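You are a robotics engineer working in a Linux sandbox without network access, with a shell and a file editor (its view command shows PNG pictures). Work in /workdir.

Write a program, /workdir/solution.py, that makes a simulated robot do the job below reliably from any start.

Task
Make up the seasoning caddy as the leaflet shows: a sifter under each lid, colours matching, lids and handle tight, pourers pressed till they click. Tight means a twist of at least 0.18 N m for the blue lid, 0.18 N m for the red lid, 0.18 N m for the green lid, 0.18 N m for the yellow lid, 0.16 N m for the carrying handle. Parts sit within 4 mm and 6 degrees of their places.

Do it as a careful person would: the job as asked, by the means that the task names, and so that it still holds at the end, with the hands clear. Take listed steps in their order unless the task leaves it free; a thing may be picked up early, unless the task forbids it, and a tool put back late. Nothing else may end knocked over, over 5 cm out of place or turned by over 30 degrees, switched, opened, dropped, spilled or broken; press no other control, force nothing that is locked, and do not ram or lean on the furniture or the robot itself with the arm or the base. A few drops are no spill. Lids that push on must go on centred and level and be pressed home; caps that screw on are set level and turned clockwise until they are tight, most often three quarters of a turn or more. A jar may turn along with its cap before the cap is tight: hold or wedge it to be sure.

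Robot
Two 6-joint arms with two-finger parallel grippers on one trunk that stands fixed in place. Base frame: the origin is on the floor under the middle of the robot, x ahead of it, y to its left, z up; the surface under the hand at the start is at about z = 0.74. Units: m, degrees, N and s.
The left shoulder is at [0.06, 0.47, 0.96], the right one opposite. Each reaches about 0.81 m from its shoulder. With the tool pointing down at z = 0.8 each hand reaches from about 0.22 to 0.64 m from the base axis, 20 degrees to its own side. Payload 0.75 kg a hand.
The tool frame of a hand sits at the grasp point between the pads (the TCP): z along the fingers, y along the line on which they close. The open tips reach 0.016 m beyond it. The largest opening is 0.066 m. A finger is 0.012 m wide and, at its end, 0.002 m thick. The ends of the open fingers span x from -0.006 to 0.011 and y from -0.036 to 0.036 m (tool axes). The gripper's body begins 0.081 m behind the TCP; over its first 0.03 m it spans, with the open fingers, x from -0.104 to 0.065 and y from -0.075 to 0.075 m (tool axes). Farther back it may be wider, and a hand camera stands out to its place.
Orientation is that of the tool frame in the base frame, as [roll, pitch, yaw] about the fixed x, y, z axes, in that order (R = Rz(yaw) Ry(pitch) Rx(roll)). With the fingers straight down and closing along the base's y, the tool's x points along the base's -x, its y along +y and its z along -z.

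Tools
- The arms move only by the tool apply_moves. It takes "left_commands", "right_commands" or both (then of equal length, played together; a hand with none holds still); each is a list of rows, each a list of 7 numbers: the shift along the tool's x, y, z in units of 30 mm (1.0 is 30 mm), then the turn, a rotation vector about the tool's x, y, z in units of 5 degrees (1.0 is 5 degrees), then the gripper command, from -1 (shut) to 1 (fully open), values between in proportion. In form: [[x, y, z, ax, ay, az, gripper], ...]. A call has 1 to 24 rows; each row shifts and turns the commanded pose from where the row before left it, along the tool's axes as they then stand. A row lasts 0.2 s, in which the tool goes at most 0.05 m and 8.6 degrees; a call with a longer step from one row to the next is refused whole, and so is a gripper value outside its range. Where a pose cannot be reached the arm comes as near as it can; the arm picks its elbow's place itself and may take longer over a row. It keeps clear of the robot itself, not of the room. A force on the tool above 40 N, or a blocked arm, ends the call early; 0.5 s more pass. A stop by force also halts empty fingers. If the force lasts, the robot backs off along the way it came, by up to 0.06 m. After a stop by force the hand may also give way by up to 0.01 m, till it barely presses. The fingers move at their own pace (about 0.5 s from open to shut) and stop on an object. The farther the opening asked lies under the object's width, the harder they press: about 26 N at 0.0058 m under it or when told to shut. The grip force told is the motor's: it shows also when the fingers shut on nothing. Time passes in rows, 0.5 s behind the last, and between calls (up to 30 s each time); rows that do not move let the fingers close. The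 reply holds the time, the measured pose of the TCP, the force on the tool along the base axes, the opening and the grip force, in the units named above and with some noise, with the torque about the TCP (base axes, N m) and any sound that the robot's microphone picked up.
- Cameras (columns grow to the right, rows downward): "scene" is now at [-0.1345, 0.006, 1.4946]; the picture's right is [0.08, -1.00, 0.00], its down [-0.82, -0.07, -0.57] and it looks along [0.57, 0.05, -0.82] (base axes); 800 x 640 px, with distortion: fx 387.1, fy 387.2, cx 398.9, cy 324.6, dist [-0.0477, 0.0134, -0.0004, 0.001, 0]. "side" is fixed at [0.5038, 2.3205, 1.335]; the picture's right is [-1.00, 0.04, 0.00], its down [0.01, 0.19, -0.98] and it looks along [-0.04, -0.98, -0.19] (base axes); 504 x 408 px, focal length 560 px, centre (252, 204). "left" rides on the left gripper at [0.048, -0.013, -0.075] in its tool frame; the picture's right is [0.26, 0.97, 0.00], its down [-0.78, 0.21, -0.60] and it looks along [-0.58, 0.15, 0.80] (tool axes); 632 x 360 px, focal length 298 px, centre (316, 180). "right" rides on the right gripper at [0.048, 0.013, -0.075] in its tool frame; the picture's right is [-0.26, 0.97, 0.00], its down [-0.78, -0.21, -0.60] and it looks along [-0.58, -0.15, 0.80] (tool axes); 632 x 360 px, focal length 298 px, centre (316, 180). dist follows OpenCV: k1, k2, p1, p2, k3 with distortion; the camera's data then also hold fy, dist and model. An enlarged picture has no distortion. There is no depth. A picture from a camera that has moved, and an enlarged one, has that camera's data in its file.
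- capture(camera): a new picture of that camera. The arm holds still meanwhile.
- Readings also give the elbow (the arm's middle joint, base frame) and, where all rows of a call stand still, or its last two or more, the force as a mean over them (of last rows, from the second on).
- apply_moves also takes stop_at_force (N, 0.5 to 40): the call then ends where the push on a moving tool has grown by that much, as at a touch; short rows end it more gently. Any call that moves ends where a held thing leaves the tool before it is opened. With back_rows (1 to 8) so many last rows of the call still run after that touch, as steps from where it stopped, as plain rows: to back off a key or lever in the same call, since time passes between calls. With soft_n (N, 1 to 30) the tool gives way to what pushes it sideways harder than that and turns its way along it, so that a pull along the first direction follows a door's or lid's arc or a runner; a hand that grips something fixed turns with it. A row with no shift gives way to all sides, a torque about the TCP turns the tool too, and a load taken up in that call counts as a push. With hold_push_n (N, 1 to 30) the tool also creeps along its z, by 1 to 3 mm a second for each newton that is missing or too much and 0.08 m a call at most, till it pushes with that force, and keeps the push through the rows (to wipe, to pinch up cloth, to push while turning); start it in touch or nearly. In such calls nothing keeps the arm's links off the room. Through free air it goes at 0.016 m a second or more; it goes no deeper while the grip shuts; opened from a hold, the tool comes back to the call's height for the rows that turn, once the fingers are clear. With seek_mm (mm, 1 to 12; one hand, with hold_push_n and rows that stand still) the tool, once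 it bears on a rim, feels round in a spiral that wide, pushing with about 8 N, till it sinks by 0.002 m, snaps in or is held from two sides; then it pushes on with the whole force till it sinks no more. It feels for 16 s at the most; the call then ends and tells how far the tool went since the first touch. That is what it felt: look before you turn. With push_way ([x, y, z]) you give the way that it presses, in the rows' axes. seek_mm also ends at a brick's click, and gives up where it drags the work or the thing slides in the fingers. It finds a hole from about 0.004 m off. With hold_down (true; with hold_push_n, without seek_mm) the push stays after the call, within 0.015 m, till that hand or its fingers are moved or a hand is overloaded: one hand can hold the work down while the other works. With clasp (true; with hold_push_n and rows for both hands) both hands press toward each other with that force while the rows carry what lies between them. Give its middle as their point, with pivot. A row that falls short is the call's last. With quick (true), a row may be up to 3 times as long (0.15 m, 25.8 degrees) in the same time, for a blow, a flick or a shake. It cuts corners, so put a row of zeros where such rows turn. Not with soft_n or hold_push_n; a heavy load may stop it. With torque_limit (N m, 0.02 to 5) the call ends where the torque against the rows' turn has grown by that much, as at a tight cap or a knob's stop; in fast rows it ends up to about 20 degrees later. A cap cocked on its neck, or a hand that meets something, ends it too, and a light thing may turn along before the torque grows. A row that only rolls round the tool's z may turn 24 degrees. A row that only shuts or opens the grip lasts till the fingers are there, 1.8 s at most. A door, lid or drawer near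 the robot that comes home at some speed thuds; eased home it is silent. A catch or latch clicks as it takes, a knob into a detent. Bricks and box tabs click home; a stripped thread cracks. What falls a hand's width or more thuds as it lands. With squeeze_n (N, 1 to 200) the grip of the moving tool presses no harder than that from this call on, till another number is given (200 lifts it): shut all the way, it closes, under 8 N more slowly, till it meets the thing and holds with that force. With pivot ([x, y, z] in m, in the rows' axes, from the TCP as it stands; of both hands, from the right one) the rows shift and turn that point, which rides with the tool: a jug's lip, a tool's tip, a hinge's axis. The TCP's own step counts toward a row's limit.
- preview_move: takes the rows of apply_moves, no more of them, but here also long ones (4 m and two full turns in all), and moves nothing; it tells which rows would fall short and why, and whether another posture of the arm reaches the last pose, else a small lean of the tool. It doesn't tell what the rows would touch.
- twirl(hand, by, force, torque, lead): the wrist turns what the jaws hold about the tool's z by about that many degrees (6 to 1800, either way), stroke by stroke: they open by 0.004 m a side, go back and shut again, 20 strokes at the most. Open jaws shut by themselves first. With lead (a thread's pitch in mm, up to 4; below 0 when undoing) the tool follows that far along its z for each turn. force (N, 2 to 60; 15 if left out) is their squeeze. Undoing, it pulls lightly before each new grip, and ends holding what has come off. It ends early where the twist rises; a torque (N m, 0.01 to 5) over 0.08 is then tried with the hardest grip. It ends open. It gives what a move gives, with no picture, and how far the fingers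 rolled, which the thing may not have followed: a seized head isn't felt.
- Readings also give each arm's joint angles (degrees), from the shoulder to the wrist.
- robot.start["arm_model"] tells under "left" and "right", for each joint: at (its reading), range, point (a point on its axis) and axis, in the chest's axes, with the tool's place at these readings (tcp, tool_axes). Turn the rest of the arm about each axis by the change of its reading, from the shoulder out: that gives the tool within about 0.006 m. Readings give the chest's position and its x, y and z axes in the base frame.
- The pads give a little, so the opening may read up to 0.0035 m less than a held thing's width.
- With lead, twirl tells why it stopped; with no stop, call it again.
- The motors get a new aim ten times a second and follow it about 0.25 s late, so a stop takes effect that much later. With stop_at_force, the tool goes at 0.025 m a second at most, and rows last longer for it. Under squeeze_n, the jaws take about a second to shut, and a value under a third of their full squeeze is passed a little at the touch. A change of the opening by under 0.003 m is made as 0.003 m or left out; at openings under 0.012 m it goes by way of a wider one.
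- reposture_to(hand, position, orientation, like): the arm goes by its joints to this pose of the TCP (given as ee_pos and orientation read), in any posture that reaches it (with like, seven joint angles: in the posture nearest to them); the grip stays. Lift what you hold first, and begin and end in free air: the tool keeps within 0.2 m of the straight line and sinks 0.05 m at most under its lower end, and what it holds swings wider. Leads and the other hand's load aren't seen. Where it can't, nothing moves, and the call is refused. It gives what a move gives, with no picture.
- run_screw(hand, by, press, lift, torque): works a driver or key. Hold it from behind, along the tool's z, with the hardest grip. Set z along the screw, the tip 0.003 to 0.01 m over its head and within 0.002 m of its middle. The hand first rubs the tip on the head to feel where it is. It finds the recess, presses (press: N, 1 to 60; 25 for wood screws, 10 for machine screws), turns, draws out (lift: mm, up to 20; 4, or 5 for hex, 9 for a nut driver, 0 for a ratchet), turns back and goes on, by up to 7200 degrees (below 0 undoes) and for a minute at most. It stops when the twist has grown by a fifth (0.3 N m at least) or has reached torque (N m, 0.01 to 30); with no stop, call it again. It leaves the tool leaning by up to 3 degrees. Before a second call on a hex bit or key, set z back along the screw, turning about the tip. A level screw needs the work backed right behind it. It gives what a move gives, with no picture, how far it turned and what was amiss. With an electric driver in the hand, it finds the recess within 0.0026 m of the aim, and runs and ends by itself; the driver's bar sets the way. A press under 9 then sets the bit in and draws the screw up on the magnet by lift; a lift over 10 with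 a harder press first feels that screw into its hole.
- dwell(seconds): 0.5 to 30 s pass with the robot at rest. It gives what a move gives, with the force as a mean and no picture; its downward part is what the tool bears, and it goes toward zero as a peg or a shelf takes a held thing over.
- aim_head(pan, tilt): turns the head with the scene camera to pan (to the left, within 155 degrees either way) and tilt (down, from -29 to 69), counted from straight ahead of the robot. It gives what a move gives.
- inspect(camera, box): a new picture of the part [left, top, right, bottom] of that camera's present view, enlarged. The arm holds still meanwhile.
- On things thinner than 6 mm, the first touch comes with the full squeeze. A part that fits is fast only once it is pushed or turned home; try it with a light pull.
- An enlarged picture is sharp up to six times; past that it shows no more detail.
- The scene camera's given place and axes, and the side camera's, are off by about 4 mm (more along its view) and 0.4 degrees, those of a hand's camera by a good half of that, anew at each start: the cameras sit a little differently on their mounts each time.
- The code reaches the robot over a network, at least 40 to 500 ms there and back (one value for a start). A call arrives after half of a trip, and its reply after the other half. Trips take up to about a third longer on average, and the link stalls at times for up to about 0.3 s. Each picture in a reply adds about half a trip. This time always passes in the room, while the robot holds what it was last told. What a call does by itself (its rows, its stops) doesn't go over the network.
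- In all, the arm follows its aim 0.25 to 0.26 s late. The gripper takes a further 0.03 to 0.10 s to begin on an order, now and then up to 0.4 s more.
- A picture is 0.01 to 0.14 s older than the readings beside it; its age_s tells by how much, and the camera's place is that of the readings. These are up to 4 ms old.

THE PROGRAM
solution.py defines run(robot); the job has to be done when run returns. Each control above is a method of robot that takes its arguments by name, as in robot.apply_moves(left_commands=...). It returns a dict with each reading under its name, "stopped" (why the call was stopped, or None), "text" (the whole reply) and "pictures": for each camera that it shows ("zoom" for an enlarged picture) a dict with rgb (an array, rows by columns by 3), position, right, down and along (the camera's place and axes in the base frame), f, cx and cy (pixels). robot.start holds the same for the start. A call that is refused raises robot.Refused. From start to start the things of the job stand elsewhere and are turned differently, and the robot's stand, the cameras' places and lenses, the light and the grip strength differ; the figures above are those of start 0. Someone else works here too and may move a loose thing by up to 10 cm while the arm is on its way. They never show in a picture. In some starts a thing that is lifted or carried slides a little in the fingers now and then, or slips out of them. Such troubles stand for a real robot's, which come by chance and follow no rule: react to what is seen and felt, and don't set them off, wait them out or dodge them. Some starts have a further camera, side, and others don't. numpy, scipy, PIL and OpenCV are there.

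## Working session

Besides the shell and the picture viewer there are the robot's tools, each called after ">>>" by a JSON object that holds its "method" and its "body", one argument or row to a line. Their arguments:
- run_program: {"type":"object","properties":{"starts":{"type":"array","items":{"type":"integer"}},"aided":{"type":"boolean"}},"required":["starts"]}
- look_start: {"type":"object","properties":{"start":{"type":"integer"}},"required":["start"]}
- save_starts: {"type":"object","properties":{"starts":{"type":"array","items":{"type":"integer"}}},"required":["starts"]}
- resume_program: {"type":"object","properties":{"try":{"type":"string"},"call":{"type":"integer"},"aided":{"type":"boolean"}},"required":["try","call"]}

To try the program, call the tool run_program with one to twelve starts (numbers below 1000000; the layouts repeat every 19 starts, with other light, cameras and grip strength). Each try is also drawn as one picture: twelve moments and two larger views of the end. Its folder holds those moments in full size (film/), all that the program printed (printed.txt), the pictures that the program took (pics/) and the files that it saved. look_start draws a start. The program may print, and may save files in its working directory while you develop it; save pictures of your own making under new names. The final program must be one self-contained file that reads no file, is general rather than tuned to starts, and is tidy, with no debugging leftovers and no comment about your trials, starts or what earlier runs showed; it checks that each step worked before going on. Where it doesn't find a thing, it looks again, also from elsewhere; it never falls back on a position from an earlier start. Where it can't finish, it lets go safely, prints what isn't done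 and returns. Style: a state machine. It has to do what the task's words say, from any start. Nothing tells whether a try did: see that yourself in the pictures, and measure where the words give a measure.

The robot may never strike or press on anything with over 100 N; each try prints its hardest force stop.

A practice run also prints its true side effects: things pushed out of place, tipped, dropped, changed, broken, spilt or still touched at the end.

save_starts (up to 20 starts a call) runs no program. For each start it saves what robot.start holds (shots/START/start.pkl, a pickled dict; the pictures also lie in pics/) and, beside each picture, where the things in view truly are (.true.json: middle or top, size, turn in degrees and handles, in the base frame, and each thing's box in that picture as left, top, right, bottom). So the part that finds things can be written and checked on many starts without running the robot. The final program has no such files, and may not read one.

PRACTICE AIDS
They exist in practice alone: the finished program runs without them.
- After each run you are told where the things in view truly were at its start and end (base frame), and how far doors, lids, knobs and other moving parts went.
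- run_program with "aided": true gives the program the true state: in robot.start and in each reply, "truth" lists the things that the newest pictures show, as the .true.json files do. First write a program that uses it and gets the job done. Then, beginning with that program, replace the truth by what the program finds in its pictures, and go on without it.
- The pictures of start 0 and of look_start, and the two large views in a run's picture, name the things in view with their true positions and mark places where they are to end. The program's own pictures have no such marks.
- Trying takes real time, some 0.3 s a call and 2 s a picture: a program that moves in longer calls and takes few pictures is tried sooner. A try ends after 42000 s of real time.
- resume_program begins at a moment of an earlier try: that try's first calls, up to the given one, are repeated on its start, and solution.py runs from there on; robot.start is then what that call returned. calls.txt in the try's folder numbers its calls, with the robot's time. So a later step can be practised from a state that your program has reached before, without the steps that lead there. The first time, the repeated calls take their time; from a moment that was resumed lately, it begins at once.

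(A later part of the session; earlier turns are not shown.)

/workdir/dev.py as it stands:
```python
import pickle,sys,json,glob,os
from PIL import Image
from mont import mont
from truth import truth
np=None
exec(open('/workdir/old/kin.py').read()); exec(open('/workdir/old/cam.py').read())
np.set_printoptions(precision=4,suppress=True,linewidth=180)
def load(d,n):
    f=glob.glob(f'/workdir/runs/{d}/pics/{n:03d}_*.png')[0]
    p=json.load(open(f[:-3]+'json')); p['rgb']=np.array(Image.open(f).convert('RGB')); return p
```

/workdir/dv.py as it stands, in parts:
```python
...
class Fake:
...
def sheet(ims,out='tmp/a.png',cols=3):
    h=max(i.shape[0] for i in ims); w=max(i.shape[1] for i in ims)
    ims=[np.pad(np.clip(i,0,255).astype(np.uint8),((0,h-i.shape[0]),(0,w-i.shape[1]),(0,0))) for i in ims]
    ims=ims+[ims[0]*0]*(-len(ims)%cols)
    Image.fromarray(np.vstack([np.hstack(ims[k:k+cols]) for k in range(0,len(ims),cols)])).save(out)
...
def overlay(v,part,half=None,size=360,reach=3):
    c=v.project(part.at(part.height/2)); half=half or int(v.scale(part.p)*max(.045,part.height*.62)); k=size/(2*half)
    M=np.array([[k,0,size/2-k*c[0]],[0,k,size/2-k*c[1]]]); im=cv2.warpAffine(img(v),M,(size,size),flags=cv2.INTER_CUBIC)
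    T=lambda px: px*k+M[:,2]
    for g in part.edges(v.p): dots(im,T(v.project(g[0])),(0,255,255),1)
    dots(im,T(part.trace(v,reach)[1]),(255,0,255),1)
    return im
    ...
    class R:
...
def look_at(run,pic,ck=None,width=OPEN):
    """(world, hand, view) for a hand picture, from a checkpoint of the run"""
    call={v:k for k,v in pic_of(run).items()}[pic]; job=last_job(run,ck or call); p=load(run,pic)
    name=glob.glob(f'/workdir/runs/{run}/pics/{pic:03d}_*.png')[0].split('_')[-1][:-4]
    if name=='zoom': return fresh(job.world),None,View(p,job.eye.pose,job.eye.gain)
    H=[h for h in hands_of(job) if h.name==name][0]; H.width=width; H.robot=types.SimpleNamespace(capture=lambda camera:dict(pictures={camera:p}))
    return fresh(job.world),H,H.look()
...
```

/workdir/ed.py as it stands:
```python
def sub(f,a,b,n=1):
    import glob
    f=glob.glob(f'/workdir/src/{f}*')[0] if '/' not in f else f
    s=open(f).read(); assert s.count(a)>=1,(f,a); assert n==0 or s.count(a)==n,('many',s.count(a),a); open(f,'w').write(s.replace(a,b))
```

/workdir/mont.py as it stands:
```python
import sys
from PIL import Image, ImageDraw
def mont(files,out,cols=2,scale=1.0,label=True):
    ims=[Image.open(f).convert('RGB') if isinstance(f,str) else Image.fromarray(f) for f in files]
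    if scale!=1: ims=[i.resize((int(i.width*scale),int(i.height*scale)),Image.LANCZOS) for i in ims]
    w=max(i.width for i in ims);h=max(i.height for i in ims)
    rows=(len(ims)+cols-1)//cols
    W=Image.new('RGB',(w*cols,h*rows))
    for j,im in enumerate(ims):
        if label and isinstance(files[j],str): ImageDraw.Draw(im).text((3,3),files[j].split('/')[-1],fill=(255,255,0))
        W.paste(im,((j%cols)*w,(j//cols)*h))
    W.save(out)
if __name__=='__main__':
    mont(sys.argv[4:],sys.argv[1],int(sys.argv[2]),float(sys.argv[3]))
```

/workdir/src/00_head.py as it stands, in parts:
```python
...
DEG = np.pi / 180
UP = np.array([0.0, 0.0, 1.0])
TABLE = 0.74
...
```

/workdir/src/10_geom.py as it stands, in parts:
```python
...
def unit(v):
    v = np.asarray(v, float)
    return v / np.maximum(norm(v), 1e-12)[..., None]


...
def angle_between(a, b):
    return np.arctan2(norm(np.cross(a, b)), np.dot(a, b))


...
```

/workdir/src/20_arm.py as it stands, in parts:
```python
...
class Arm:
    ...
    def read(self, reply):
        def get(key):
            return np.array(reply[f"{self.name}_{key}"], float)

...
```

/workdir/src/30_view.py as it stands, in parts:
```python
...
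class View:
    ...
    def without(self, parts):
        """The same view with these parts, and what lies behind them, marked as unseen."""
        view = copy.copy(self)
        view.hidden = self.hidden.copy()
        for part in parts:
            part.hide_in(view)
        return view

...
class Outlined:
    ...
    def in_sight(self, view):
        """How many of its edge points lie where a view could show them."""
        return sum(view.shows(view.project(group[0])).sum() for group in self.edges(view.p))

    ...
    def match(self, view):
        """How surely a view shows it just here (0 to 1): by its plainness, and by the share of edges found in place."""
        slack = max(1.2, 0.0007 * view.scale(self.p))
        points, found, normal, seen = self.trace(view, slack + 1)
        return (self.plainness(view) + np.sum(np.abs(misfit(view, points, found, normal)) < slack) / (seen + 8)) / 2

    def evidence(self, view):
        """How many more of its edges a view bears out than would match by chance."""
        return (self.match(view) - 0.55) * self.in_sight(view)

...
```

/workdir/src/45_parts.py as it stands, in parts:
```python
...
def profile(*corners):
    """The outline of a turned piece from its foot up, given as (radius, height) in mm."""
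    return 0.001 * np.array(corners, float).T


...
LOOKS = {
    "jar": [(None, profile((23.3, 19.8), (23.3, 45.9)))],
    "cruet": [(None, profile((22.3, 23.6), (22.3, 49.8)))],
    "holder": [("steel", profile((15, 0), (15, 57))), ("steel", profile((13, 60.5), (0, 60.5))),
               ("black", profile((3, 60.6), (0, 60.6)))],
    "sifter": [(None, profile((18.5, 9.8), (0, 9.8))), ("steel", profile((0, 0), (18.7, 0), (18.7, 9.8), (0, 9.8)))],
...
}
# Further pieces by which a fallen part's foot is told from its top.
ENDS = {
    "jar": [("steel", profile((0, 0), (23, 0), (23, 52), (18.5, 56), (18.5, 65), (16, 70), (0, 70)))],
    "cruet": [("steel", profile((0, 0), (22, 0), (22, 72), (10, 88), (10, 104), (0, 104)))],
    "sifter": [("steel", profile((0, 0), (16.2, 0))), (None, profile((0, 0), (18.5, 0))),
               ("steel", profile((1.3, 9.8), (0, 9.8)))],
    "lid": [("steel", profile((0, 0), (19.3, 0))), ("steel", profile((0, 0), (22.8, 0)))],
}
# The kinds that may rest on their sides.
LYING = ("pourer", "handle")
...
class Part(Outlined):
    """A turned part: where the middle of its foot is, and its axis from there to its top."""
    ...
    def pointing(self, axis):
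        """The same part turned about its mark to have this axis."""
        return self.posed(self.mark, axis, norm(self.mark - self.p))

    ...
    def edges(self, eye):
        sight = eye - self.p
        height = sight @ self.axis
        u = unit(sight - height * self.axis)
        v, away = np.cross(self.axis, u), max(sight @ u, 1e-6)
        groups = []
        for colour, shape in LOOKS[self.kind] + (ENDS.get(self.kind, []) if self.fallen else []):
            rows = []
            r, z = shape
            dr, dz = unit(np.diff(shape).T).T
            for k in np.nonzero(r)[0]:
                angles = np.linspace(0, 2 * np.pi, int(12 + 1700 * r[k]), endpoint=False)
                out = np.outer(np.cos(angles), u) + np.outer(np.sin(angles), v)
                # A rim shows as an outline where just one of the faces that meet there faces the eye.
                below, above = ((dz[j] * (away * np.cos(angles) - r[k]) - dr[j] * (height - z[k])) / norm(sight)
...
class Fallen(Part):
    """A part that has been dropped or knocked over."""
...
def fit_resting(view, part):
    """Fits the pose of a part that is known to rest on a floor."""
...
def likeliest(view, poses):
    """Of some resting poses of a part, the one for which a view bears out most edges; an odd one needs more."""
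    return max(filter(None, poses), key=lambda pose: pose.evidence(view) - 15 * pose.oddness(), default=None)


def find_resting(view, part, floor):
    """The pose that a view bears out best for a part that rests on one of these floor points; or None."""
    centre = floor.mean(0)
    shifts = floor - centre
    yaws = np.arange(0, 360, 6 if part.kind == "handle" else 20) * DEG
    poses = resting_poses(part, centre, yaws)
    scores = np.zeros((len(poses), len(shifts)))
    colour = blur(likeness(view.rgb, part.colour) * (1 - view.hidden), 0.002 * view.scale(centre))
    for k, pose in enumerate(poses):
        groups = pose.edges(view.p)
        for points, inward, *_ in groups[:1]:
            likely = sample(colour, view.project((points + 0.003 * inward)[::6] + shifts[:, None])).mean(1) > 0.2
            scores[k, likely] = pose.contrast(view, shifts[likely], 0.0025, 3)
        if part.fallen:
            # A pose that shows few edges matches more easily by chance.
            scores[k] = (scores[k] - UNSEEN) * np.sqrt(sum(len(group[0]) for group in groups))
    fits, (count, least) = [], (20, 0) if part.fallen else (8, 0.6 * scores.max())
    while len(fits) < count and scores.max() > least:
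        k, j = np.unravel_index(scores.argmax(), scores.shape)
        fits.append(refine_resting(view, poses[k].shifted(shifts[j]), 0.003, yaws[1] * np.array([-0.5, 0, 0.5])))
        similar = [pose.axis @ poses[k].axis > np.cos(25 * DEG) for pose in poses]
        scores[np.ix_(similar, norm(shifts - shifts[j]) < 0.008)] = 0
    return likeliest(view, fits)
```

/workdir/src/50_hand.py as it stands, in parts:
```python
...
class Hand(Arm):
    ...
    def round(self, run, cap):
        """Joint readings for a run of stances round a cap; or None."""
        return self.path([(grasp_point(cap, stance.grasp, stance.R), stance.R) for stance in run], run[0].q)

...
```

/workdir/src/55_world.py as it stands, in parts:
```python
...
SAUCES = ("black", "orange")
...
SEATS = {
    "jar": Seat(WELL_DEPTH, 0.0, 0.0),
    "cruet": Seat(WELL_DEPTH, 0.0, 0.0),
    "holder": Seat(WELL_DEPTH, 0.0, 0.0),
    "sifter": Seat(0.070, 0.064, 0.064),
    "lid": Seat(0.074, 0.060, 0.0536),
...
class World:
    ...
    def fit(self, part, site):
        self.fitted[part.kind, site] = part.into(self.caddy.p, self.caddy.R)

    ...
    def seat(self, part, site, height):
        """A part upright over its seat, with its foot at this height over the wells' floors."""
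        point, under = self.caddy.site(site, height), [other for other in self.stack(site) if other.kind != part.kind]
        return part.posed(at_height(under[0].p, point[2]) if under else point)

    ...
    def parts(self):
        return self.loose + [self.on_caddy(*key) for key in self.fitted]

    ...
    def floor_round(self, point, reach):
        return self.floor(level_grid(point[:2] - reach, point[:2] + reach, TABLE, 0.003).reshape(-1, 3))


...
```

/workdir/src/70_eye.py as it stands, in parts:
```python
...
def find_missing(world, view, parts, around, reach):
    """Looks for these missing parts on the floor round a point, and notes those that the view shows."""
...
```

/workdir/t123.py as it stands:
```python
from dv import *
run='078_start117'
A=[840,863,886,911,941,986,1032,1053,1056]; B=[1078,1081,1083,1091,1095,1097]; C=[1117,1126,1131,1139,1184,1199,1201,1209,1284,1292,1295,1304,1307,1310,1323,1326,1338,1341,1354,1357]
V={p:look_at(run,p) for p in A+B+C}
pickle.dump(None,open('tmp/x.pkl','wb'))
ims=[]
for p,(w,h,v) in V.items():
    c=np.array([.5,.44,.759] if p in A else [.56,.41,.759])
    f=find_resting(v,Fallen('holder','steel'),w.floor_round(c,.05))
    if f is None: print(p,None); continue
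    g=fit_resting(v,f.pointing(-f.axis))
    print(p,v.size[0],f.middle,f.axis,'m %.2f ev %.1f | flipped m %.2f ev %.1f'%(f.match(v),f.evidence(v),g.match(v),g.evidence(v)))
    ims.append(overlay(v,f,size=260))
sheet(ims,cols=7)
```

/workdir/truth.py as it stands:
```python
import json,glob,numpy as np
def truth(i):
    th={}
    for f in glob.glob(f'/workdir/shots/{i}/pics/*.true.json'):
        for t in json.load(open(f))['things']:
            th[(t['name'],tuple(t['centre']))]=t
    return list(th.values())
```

View /workdir/tmp/a.png

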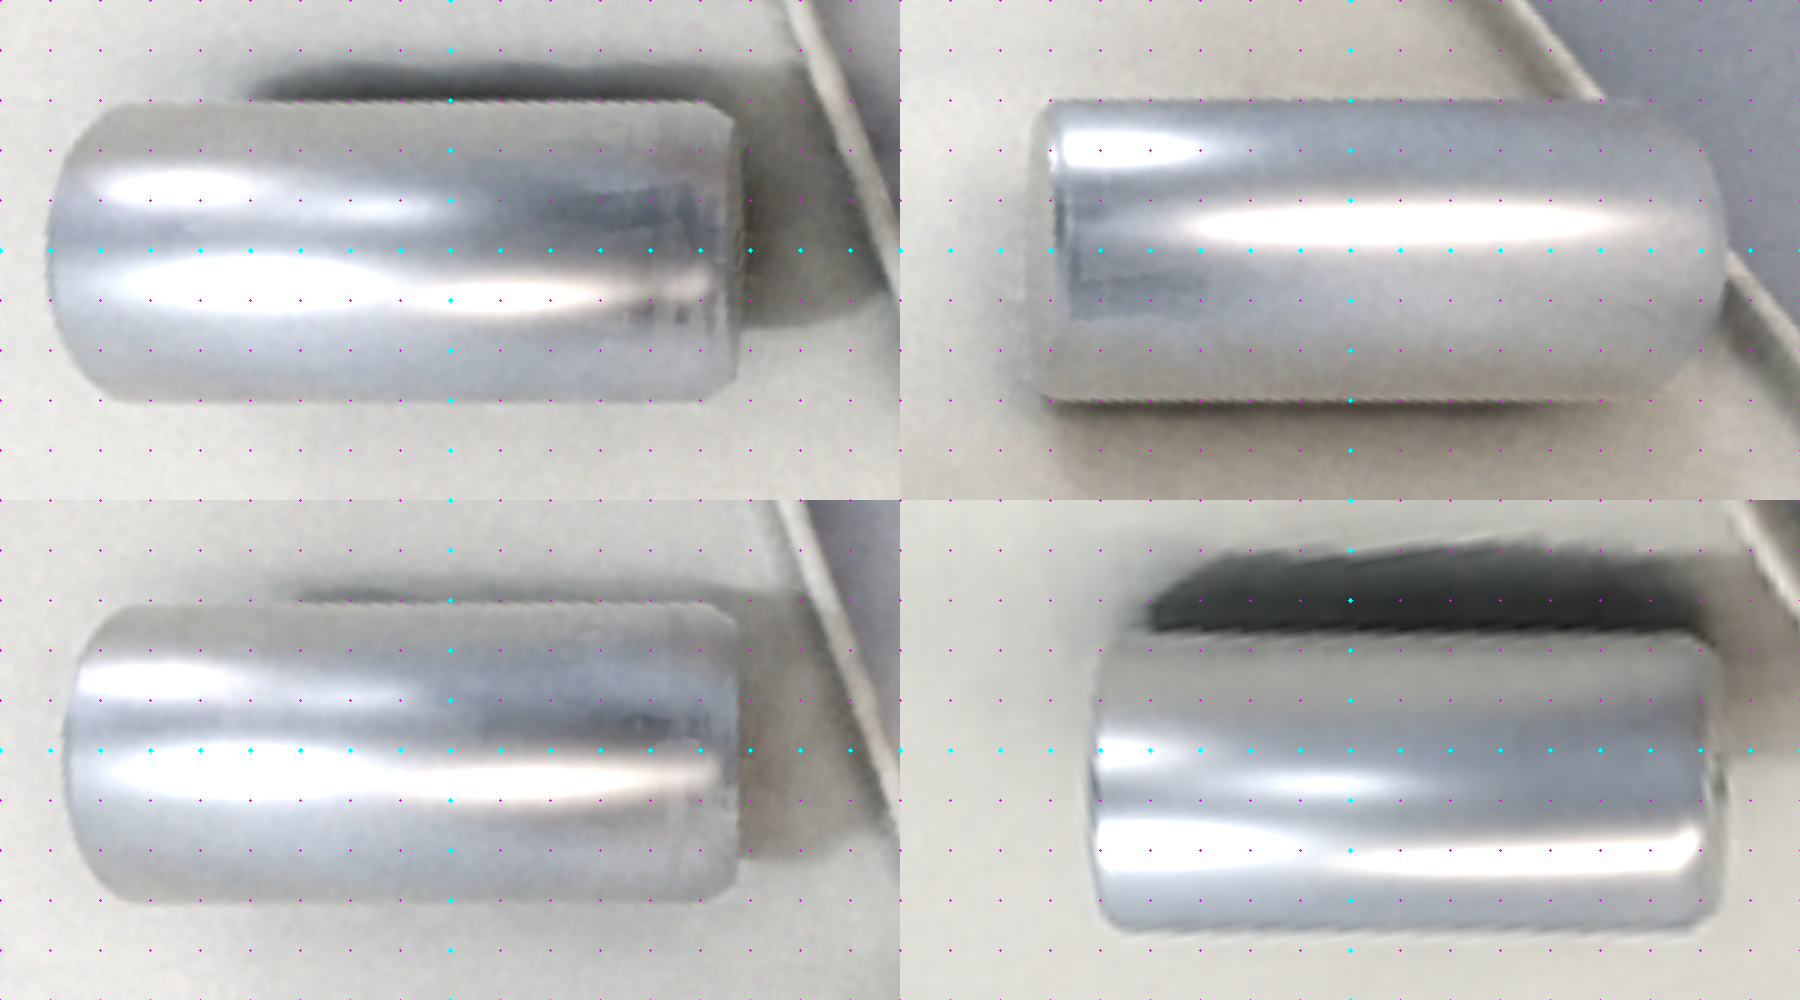

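```bash
cd /workdir && PYTHONPATH=. python3 - <<'E'
from ed import sub
sub('45','''    "sifter": [("steel", profile((0, 0), (16.2, 0))),''','''    "holder": [("steel", profile((0, 0), (13.5, 0), (15, 2), (15, 57), (13, 60.5), (0, 60.5))),
               ("steel", profile((0, 0), (13.5, 0))), ("black", profile((3, 60.6), (0, 60.6)))],
    "sifter": [("steel", profile((0, 0), (16.2, 0))),''')
E
sed -i 's/\[.56,.41,.759\])/[.54,.41,.759])/; s/floor_round(c,.05)/floor_round(c,.04)/' t123.py; time python3 t123.py
```

```text
840 800 [0.47 0.46 0.76] [-0.62 -0.78 -0.02] m 0.86 ev 62.7 | flipped m 0.83 ev 48.9
863 800 [0.47 0.46 0.76] [-0.62 -0.78 -0.02] m 0.86 ev 62.8 | flipped m 0.83 ev 49.1
886 800 [0.47 0.46 0.76] [-0.62 -0.78 -0.02] m 0.87 ev 63.8 | flipped m 0.84 ev 49.7
911 800 [0.47 0.46 0.76] [-0.62 -0.78 -0.02] m 0.86 ev 63.4 | flipped m 0.84 ev 50.7
941 800 [0.47 0.46 0.76] [-0.62 -0.78 -0.01] m 0.86 ev 63.1 | flipped m 0.83 ev 49.0
986 800 [0.47 0.46 0.76] [-0.62 -0.78 -0.01] m 0.86 ev 62.5 | flipped m 0.84 ev 50.7
1032 800 [0.47 0.46 0.76] [-0.62 -0.78 -0.01] m 0.83 ev 56.1 | flipped m 0.80 ev 44.2
1053 632 [0.47 0.46 0.76] [0.62 0.78 0.05] m 0.75 ev 30.7 | flipped m 0.75 ev 25.9
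1056 632 [0.47 0.46 0.76] [-0.63 -0.78  0.02] m 0.74 ev 29.1 | flipped m 0.74 ev 28.9
1078 800 [0.54 0.43 0.77] [0.79 0.48 0.38] m 0.79 ev 45.3 | flipped m 0.70 ev 33.9
1081 632 [0.53 0.42 0.78] [-0.06 -0.02 -1.  ] m 0.81 ev 46.5 | flipped m 0.63 ev 16.2
1083 632 [0.54 0.42 0.77] [-0.02 -0.   -1.  ] m 0.81 ev 36.8 | flipped m 0.59 ev 6.5
1091 800 [0.54 0.42 0.77] [0.78 0.49 0.38] m 0.79 ev 45.8 | flipped m 0.71 ev 36.5
1095 632 [0.54 0.42 0.77] [-0.03  0.01 -1.  ] m 0.79 ev 41.8 | flipped m 0.61 ev 12.4
1097 632 [0.54 0.42 0.77] [-0.03  0.01 -1.  ] m 0.78 ev 37.8 | flipped m 0.57 ev 2.9
1117 800 [0.54 0.41 0.76] [ 0.4  -0.92 -0.04] m 0.85 ev 49.1 | flipped m 0.81 ev 38.1
1126 632 [0.53 0.4  0.76] [-0.46  0.89  0.04] m 0.90 ev 56.2 | flipped m 0.90 ev 58.7
1131 632 [0.55 0.41 0.76] [ 0.35 -0.94  0.02] m 0.78 ev 22.5 | flipped m 0.72 ev 18.0
1139 800 [0.54 0.41 0.76] [ 0.39 -0.92 -0.03] m 0.86 ev 50.4 | flipped m 0.80 ev 41.1
1184 800 [0.55 0.41 0.76] [ 0.39 -0.92 -0.03] m 0.86 ev 50.2 | flipped m 0.81 ev 42.0
1199 632 [0.55 0.41 0.76] [ 0.36 -0.93  0.01] m 0.75 ev 31.0 | flipped m 0.70 ev 22.0
1201 632 [0.55 0.41 0.76] [ 0.37 -0.93 -0.01] m 0.68 ev 19.3 | flipped m 0.64 ev 14.0
1209 800 [0.54 0.41 0.76] [ 0.4  -0.92 -0.04] m 0.85 ev 49.9 | flipped m 0.80 ev 40.7
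1284 800 [0.55 0.41 0.76] [ 0.4  -0.92 -0.04] m 0.87 ev 51.7 | flipped m 0.81 ev 38.4
1292 632 [0.55 0.41 0.76] [-0.37  0.93  0.05] m 0.86 ev 49.1 | flipped m 0.85 ev 44.2
1295 632 [0.55 0.41 0.76] [ 0.36 -0.93  0.  ] m 0.77 ev 33.4 | flipped m 0.58 ev 5.0
1304 800 [0.54 0.41 0.76] [ 0.4  -0.92 -0.04] m 0.86 ev 50.3 | flipped m 0.81 ev 42.3
1307 632 [0.55 0.41 0.76] [ 0.37 -0.93  0.01] m 0.81 ev 41.3 | flipped m 0.78 ev 33.8
1310 632 [0.55 0.41 0.76] [-0.36  0.93  0.05] m 0.78 ev 35.6 | flipped m 0.76 ev 31.6
1323 632 [0.55 0.41 0.76] [ 0.36 -0.93  0.02] m 0.72 ev 24.1 | flipped m 0.66 ev 15.6
1326 632 [0.55 0.41 0.76] [ 0.35 -0.93  0.04] m 0.78 ev 33.6 | flipped m 0.82 ev 41.4
1338 632 [0.55 0.41 0.76] [ 0.35 -0.94 -0.03] m 0.81 ev 49.6 | flipped m 0.79 ev 35.9
1341 632 [0.55 0.41 0.76] [-0.36  0.93 -0.  ] m 0.71 ev 18.3 | flipped m 0.69 ev 12.8
1354 632 [0.55 0.41 0.76] [-0.39  0.92  0.04] m 0.87 ev 50.1 | flipped m 0.86 ev 46.7
1357 632 [0.55 0.41 0.76] [ 0.36 -0.93  0.01] m 0.75 ev 31.5 | flipped m 0.71 ev 23.8
real	1m59.061s
user	1m58.963s
sys	0m0.252s
```

View /workdir/tmp/a.png

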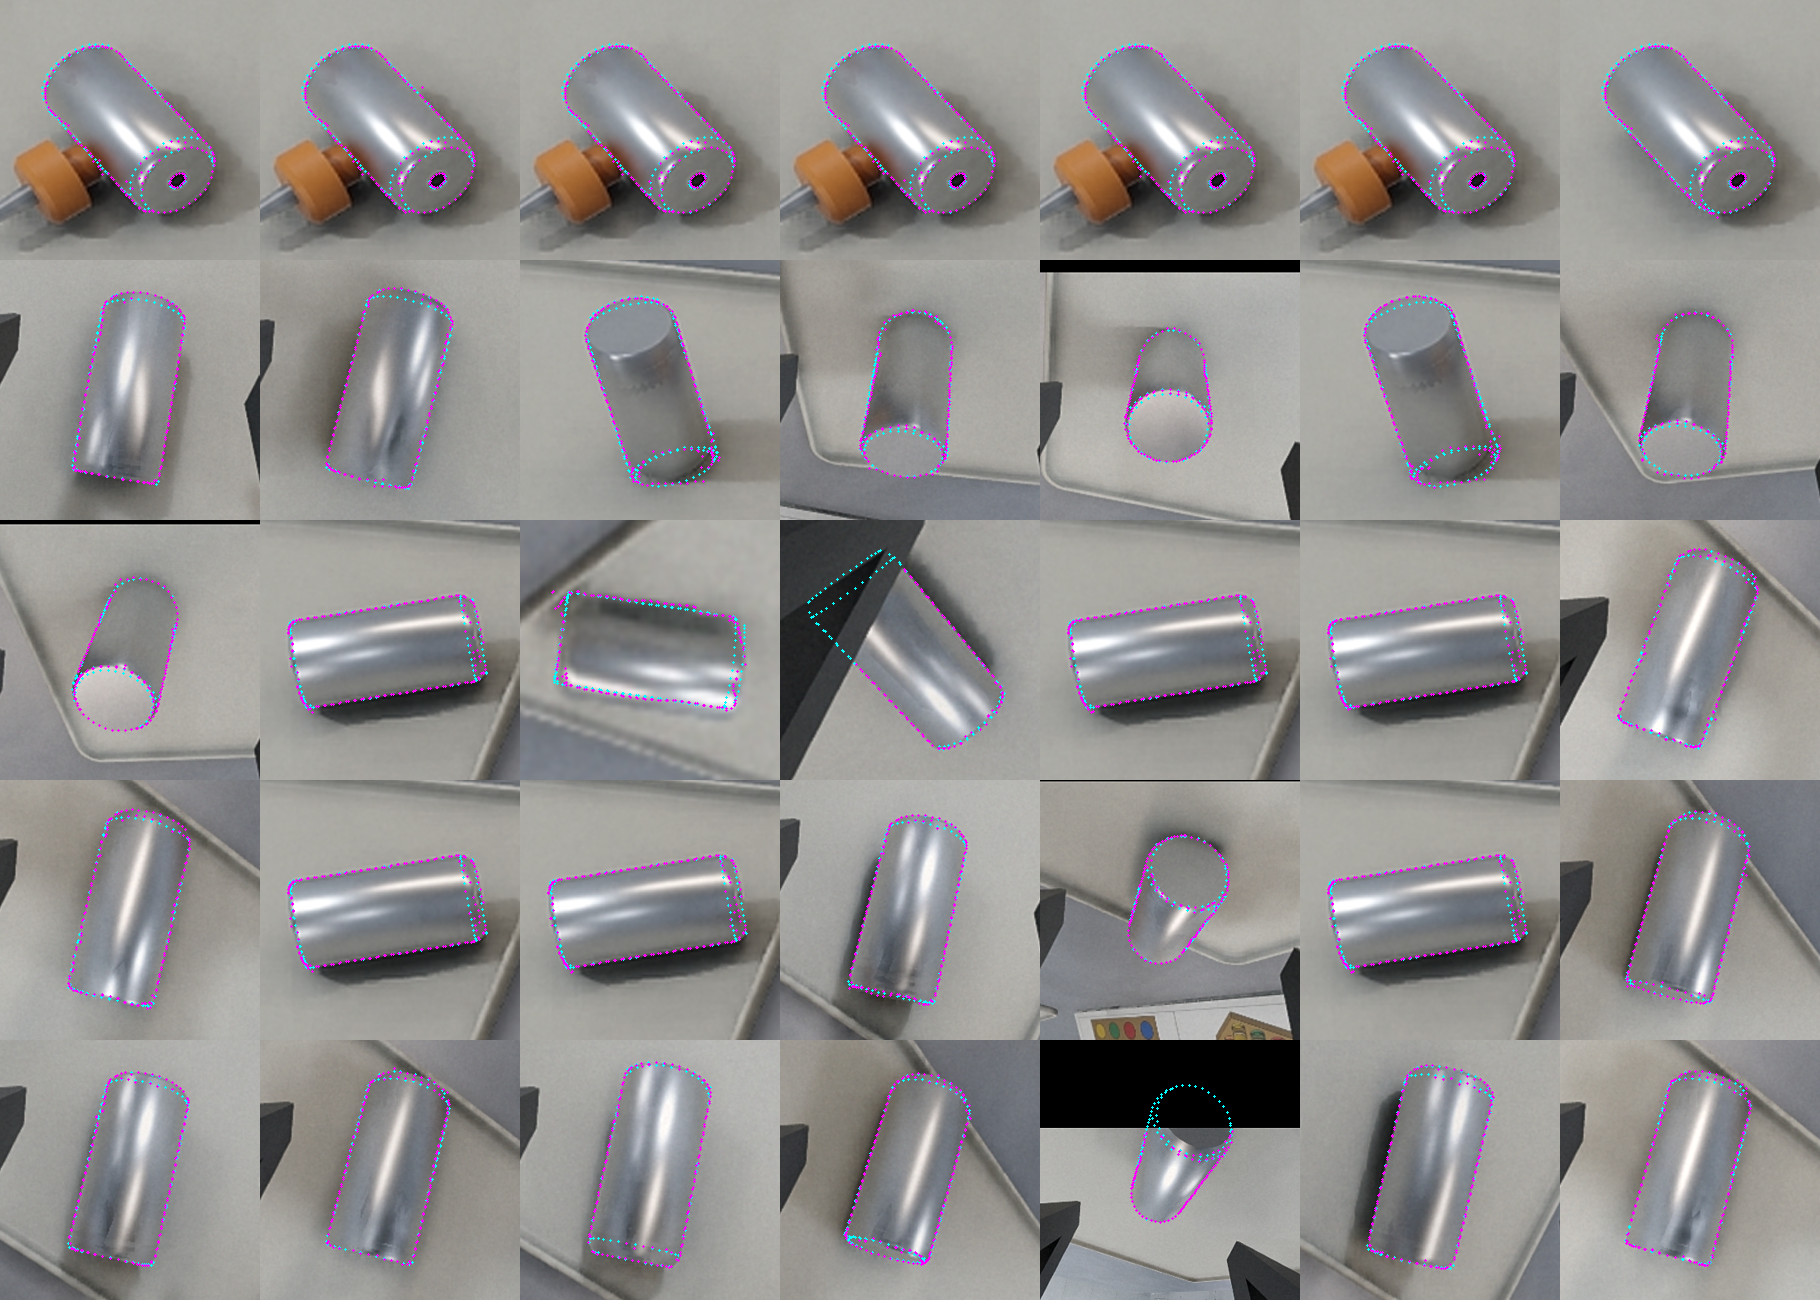

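```bash
cd /workdir && PYTHONPATH=. python3 - <<'E'
from ed import sub
sub('70','''        found = likeliest(view, [found, find_resting(view, anew, floor)])
''','''        found = likeliest(view, [found, find_resting(view, anew, floor)])
        if part.fallen and found.axis @ part.axis < -0.9:
            # So do its two ends; only a view that plainly tells them apart turns it round.
            as_before = fit_resting(view, found.pointing(-found.axis))
            found = found if found.evidence(view) > as_before.evidence(view) + 10 else as_before
''')
E
cat > t125.py <<'E'
from dv import *
run='078_start117'; ims=[]
for p in [1037,1038,1040,1042,1044,1046,1048,1118,1121,1124,1126,1140,1147,1149,1151,1153,1155,1158,1160,1162,1167,1169,1175,1217,1219,1221,1223,1225,1227,1229,1232,1237,1264,1266,1268,1271,1273,1275,1277,1279]:
    w,h,v=look_at(run,p)
    w.loose=[q for q in w.loose if q.kind=='handle']
    for k in('cruet','pourer'):
        for c in SAUCES: w.fit(w.seat(Part(k,c),c,SEATS[k].home),c)
    ray=v.R@([0,-.15,1] if h else [(400-v.centre[0])/v.focal[0],(320-v.centre[1])/v.focal[1],1]); spot=v.p+ray*(TABLE-v.p[2])/ray[2]
    find_missing(w,v,[Fallen('holder','steel')],spot,.16 if h else .25)
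    f=w.loose[-1]
    if f.kind=='holder':
        w.loose.pop(); vv=v.without(w.parts())
        print(p,f.middle,f.axis,'m %.2f ev %.1f n %d'%(f.match(vv),f.evidence(vv),f.in_sight(vv)),flush=True); ims.append(overlay(v,f,size=260))
sheet(ims,cols=7)
E
time python3 t125.py
```

```text
1038 [0.47 0.46 0.76] [0.53 0.79 0.31] m 0.72 ev 31.0 n 188
1042 [ 0.59 -0.04  0.77] [-0.45 -0.76  0.47] m 0.64 ev 15.0 n 158
1048 [0.47 0.46 0.76] [0.6  0.8  0.04] m 0.86 ev 55.0 n 178
1118 [0.54 0.41 0.76] [ 0.43 -0.9  -0.08] m 0.88 ev 52.7 n 162
1124 [ 0.55 -0.02  0.78] [0.8  0.23 0.56] m 0.63 ev 11.7 n 145
1126 [0.49 0.38 0.77] [0.43 0.74 0.52] m 0.65 ev 18.2 n 188
1140 [ 0.36 -0.25  0.77] [ 0.88 -0.34  0.33] m 0.64 ev 18.3 n 194
1149 [ 0.6  -0.03  0.78] [-0.22 -0.48  0.85] m 0.63 ev 12.0 n 158
1153 [0.58 0.39 0.77] [ 0.89 -0.13 -0.44] m 0.63 ev 12.9 n 170
1158 [0.55 0.41 0.76] [ 0.36 -0.93  0.03] m 0.78 ev 39.7 n 174
1169 [ 0.48 -0.01  0.78] [ 0.94  0.12 -0.32] m 0.70 ev 28.7 n 186
1175 [ 0.46 -0.    0.78] [ 0.96 -0.   -0.27] m 0.65 ev 15.7 n 156
1221 [0.49 0.38 0.77] [0.43 0.75 0.51] m 0.64 ev 16.1 n 188
1223 [0.55 0.41 0.76] [ 0.38 -0.92 -0.02] m 0.81 ev 45.0 n 172
1227 [0.54 0.41 0.75] [-0.36  0.93 -0.02] m 0.74 ev 35.8 n 188
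1237 [ 0.43 -0.01  0.77] [ 0.96 -0.12  0.26] m 0.69 ev 21.6 n 154
1266 [ 0.48 -0.01  0.76] [ 0.99 -0.04  0.12] m 0.69 ev 22.3 n 158
1268 [ 0.36 -0.24  0.77] [0.84 0.34 0.43] m 0.69 ev 18.8 n 131
1273 [ 0.37 -0.26  0.76] [0.98 0.07 0.2 ] m 0.68 ev 15.9 n 122
real	6m13.784s
user	6m24.264s
sys	0m10.902s
```

View /workdir/tmp/a.png

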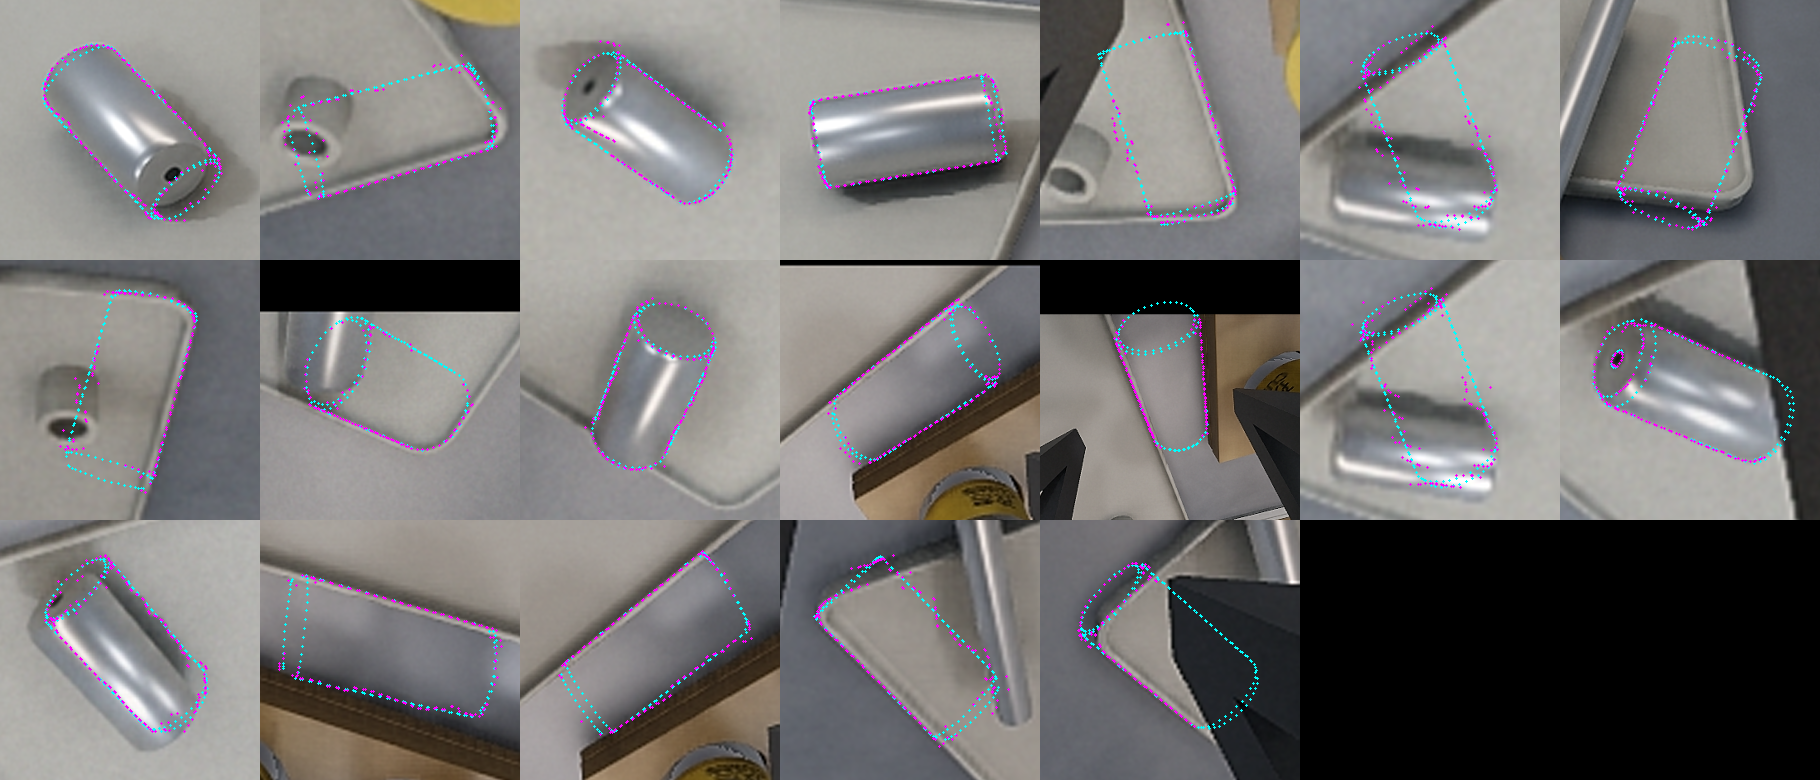

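```bash
cd /workdir && PYTHONPATH=. python3 - <<'E'
from ed import sub
s=open('src/45_parts.py').read()
a=s.index("# Further pieces by which"); b=s.index("# The kinds that may rest")
s=s[:a]+'''# The same for a fallen part, with the pieces by which its foot is told from its top.
FALLEN_LOOKS = LOOKS | {
    "jar": [*LOOKS["jar"], ("steel", profile((0, 0), (23, 0), (23, 52), (18.5, 56), (18.5, 65), (16, 70), (0, 70)))],
    "cruet": [*LOOKS["cruet"], ("steel", profile((0, 0), (22, 0), (22, 72), (10, 88), (10, 104), (0, 104)))],
    "holder": [("steel", profile((0, 0), (13.5, 0), (15, 2), (15, 57), (13, 60), (0, 60))),
               ("steel", profile((0, 0), (13.5, 0))), ("steel", profile((13, 60), (0, 60))),
               ("black", profile((3, 60.1), (0, 60.1))), ("steel", profile((3, 60.1), (0, 60.1)))],
    "sifter": [*LOOKS["sifter"], ("steel", profile((0, 0), (16.2, 0))), (None, profile((0, 0), (18.5, 0))),
               ("steel", profile((1.3, 9.8), (0, 9.8)))],
    "lid": [*LOOKS["lid"], ("steel", profile((0, 0), (19.3, 0))), ("steel", profile((0, 0), (22.8, 0)))],
}
'''+s[b:]
open('src/45_parts.py','w').write(s)
sub('45','LOOKS[self.kind] + (ENDS.get(self.kind, []) if self.fallen else [])','(FALLEN_LOOKS if self.fallen else LOOKS)[self.kind]')
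E
grep -n ENDS src/*; sed -i "s/sheet(ims,cols=7)/sheet(ims,'tmp\/b.png',cols=7)/" t125.py; (python3 t125.py > tmp/o2.txt &  python3 t123.py > tmp/o1.txt; wait); cat tmp/o1.txt tmp/o2.txt
```

```text
840 800 [0.47 0.46 0.76] [-0.62 -0.78 -0.03] m 0.88 ev 46.3 | flipped m 0.84 ev 31.0
863 800 [0.47 0.46 0.76] [-0.62 -0.78 -0.03] m 0.88 ev 46.2 | flipped m 0.84 ev 30.6
886 800 [0.47 0.46 0.76] [-0.62 -0.78 -0.03] m 0.89 ev 47.1 | flipped m 0.84 ev 30.4
911 800 [0.47 0.46 0.76] [-0.62 -0.78 -0.03] m 0.88 ev 46.2 | flipped m 0.84 ev 30.8
941 800 [0.47 0.46 0.76] [-0.62 -0.78 -0.03] m 0.89 ev 47.3 | flipped m 0.84 ev 30.0
986 800 [0.47 0.46 0.76] [-0.62 -0.78 -0.03] m 0.88 ev 46.2 | flipped m 0.85 ev 30.8
1032 800 [0.47 0.46 0.76] [-0.62 -0.78 -0.03] m 0.87 ev 45.1 | flipped m 0.83 ev 30.0
1053 632 [0.47 0.46 0.76] [ 0.63  0.77 -0.03] m 0.82 ev 21.6 | flipped m 0.82 ev 20.3
1056 632 [0.47 0.45 0.76] [-0.66 -0.63  0.41] m 0.61 ev 4.4 | flipped m 0.59 ev 4.6
1078 800 [0.54 0.43 0.77] [0.72 0.45 0.54] m 0.83 ev 31.9 | flipped m 0.70 ev 22.6
1081 632 [0.54 0.42 0.77] [ 0.01 -0.   -1.  ] m 0.84 ev 30.6 | flipped m 0.62 ev 9.3
1083 632 [0.54 0.42 0.78] [ 0.01  0.   -1.  ] m 0.86 ev 29.1 | flipped m 0.58 ev 4.0
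1091 800 [0.54 0.42 0.77] [0.78 0.49 0.38] m 0.82 ev 30.4 | flipped m 0.70 ev 22.2
1095 632 [0.54 0.42 0.78] [ 0.45 -0.14  0.88] m 0.66 ev 8.7 | flipped m 0.61 ev 6.5
1097 632 [0.54 0.42 0.79] [ 0.42 -0.14  0.9 ] m 0.62 ev 10.5 | flipped m 0.66 ev 12.8
1117 800 [0.54 0.41 0.77] [-0.53  0.83  0.19] m 0.87 ev 26.5 | flipped m 0.91 ev 29.4
1126 632 [0.53 0.4  0.76] [ 0.4  -0.92 -0.01] m 0.92 ev 30.5 | flipped m 0.92 ev 30.5
1131 632 [0.56 0.41 0.76] [-0.88 -0.46  0.07] m 0.58 ev 3.3 | flipped m 0.47 ev -6.2
1139 800 [0.54 0.41 0.77] [-0.53  0.83  0.18] m 0.88 ev 26.7 | flipped m 0.91 ev 29.4
1184 800 [0.54 0.41 0.77] [-0.53  0.83  0.19] m 0.87 ev 26.6 | flipped m 0.91 ev 29.4
1199 632 [0.55 0.41 0.76] [-0.36  0.93 -0.01] m 0.75 ev 15.2 | flipped m 0.76 ev 16.1
1201 632 [0.55 0.41 0.76] [-0.35  0.93  0.11] m 0.71 ev 12.4 | flipped m 0.69 ev 10.7
1209 800 [0.54 0.41 0.76] [ 0.37 -0.92 -0.09] m 0.78 ev 19.2 | flipped m 0.79 ev 16.4
1284 800 [0.54 0.41 0.77] [-0.53  0.83  0.18] m 0.87 ev 26.4 | flipped m 0.91 ev 29.2
1292 632 [0.55 0.41 0.76] [ 0.35 -0.94  0.03] m 0.92 ev 28.2 | flipped m 0.90 ev 29.1
1295 632 [0.55 0.41 0.76] [ 0.36 -0.93 -0.  ] m 0.77 ev 21.0 | flipped m 0.56 ev 0.9
1304 800 [0.54 0.41 0.77] [-0.53  0.83  0.18] m 0.88 ev 26.7 | flipped m 0.91 ev 29.4
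1307 632 [0.55 0.41 0.76] [ 0.36 -0.93  0.01] m 0.83 ev 22.6 | flipped m 0.83 ev 22.2
1310 632 [0.55 0.41 0.76] [-0.35  0.94 -0.06] m 0.81 ev 21.1 | flipped m 0.81 ev 19.6
1323 632 [0.55 0.41 0.76] [ 0.36 -0.93  0.03] m 0.70 ev 12.3 | flipped m 0.70 ev 11.6
1326 632 [0.55 0.4  0.76] [-0.26  0.89 -0.38] m 0.67 ev 14.3 | flipped m 0.61 ev 4.7
1338 632 [0.55 0.41 0.76] [ 0.36 -0.93  0.01] m 0.83 ev 23.2 | flipped m 0.82 ev 20.7
1341 632 [0.55 0.41 0.77] [-0.01  0.16  0.99] m 0.50 ev -3.2 | flipped m 0.43 ev -8.1
1354 632 [0.55 0.41 0.76] [-0.39  0.92  0.05] m 0.89 ev 26.6 | flipped m 0.90 ev 26.9
1357 632 [0.55 0.41 0.76] [ 0.36 -0.93 -0.03] m 0.78 ev 18.5 | flipped m 0.76 ev 15.6
1037 [ 0.36 -0.26  0.76] [-0.99 -0.06 -0.11] m 0.65 ev 14.0 n 146
1038 [0.46 0.45 0.77] [0.53 0.79 0.31] m 0.73 ev 20.0 n 112
1042 [ 0.6  -0.05  0.76] [-0.12 -0.98  0.16] m 0.66 ev 12.2 n 112
1048 [0.47 0.46 0.76] [-0.62 -0.79 -0.02] m 0.85 ev 42.2 n 140
1118 [0.53 0.4  0.77] [ 0.68 -0.52 -0.53] m 0.78 ev 25.3 n 110
1140 [ 0.37 -0.25  0.77] [-0.93 -0.07 -0.37] m 0.67 ev 18.4 n 150
1149 [ 0.6  -0.03  0.78] [-0.13 -0.8   0.58] m 0.61 ev 7.1 n 112
1158 [0.55 0.41 0.76] [ 0.36 -0.93  0.01] m 0.77 ev 23.6 n 106
1169 [ 0.48 -0.01  0.77] [ 0.92  0.14 -0.35] m 0.67 ev 13.2 n 114
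1221 [0.48 0.38 0.77] [0.2  0.82 0.53] m 0.63 ev 9.0 n 114
1223 [0.55 0.41 0.76] [ 0.38 -0.92 -0.02] m 0.84 ev 36.6 n 127
1227 [0.55 0.4  0.75] [-0.37  0.93 -0.07] m 0.71 ev 18.6 n 116
1237 [ 0.43 -0.01  0.77] [-0.99 -0.07  0.14] m 0.69 ev 11.1 n 80
1266 [ 0.48 -0.01  0.77] [ 0.93 -0.14  0.34] m 0.66 ev 8.5 n 80
1268 [ 0.36 -0.24  0.77] [0.9  0.27 0.34] m 0.65 ev 9.6 n 100
1273 [ 0.37 -0.26  0.76] [0.98 0.06 0.19] m 0.71 ev 13.2 n 81
```

```bash
cd /workdir && cat > t126.py <<'E'
from dv import *
run='078_start117'
A=[840,1032,1038,1048,1053,1056]; B=[1078,1081,1083,1095,1097]; C=[1117,1118,1126,1131,1158,1199,1201,1209,1223,1227,1292,1295,1307,1310,1323,1326,1338,1341,1354,1357]
src=open('src/45_parts.py').read(); f=src[src.index('def find_resting'):]
for a,b in zip(sys.argv[1::2],sys.argv[2::2]): assert a in f; f=f.replace(a,b)
exec(f)
out=[]
for p in A+B+C:
    w,h,v=look_at(run,p)
    c=np.array([.48,.45,.759] if p in A else [.54,.41,.759]); true=unit([-.62,-.78,0] if p in A else -UP if p in B else [.36,-.93,0])
    f=find_resting(v,Fallen('holder','steel'),w.floor_round(c,.03))
    e=angle_between(f.axis,true)/DEG; out.append('%d:%.0f/%.2f'%(p,e,f.match(v)))
print(sys.argv[2::2],' '.join(out))
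E
(python3 t126.py 'else 20' 'else 10' & python3 t126.py 'else 20' 'else 10' ' * np.sqrt(sum(' ' * (1-.3*abs(np.sin(2*np.arccos(pose.axis[2])))) * np.sqrt(sum(' ; wait)
```

```text
['else 10', ' * (1-.3*abs(np.sin(2*np.arccos(pose.axis[2])))) * np.sqrt(sum('] 840:2/0.88 1032:1/0.87 1038:2/0.87 1048:1/0.85 1053:179/0.81 1056:1/0.77 1078:120/0.81 1081:149/0.72 1083:1/0.86 1095:6/0.79 1097:0/0.79 1117:2/0.90 1118:176/0.80 1126:174/0.91 1131:179/0.80 1158:0/0.77 1199:1/0.76 1201:175/0.72 1209:176/0.80 1223:2/0.84 1227:0/0.80 1292:178/0.90 1295:0/0.77 1307:0/0.83 1310:2/0.81 1323:1/0.71 1326:177/0.86 1338:0/0.84 1341:179/0.67 1354:171/0.72 1357:2/0.77
['else 10'] 840:2/0.88 1032:1/0.87 1038:2/0.87 1048:1/0.85 1053:1/0.82 1056:1/0.77 1078:119/0.81 1081:1/0.81 1083:1/0.86 1095:112/0.62 1097:154/0.62 1117:165/0.87 1118:164/0.87 1126:174/0.91 1131:88/0.59 1158:29/0.70 1199:1/0.75 1201:174/0.74 1209:165/0.88 1223:2/0.84 1227:0/0.80 1292:178/0.90 1295:0/0.77 1307:0/0.83 1310:177/0.81 1323:2/0.70 1326:19/0.61 1338:0/0.84 1341:102/0.53 1354:13/0.71 1357:2/0.77
```

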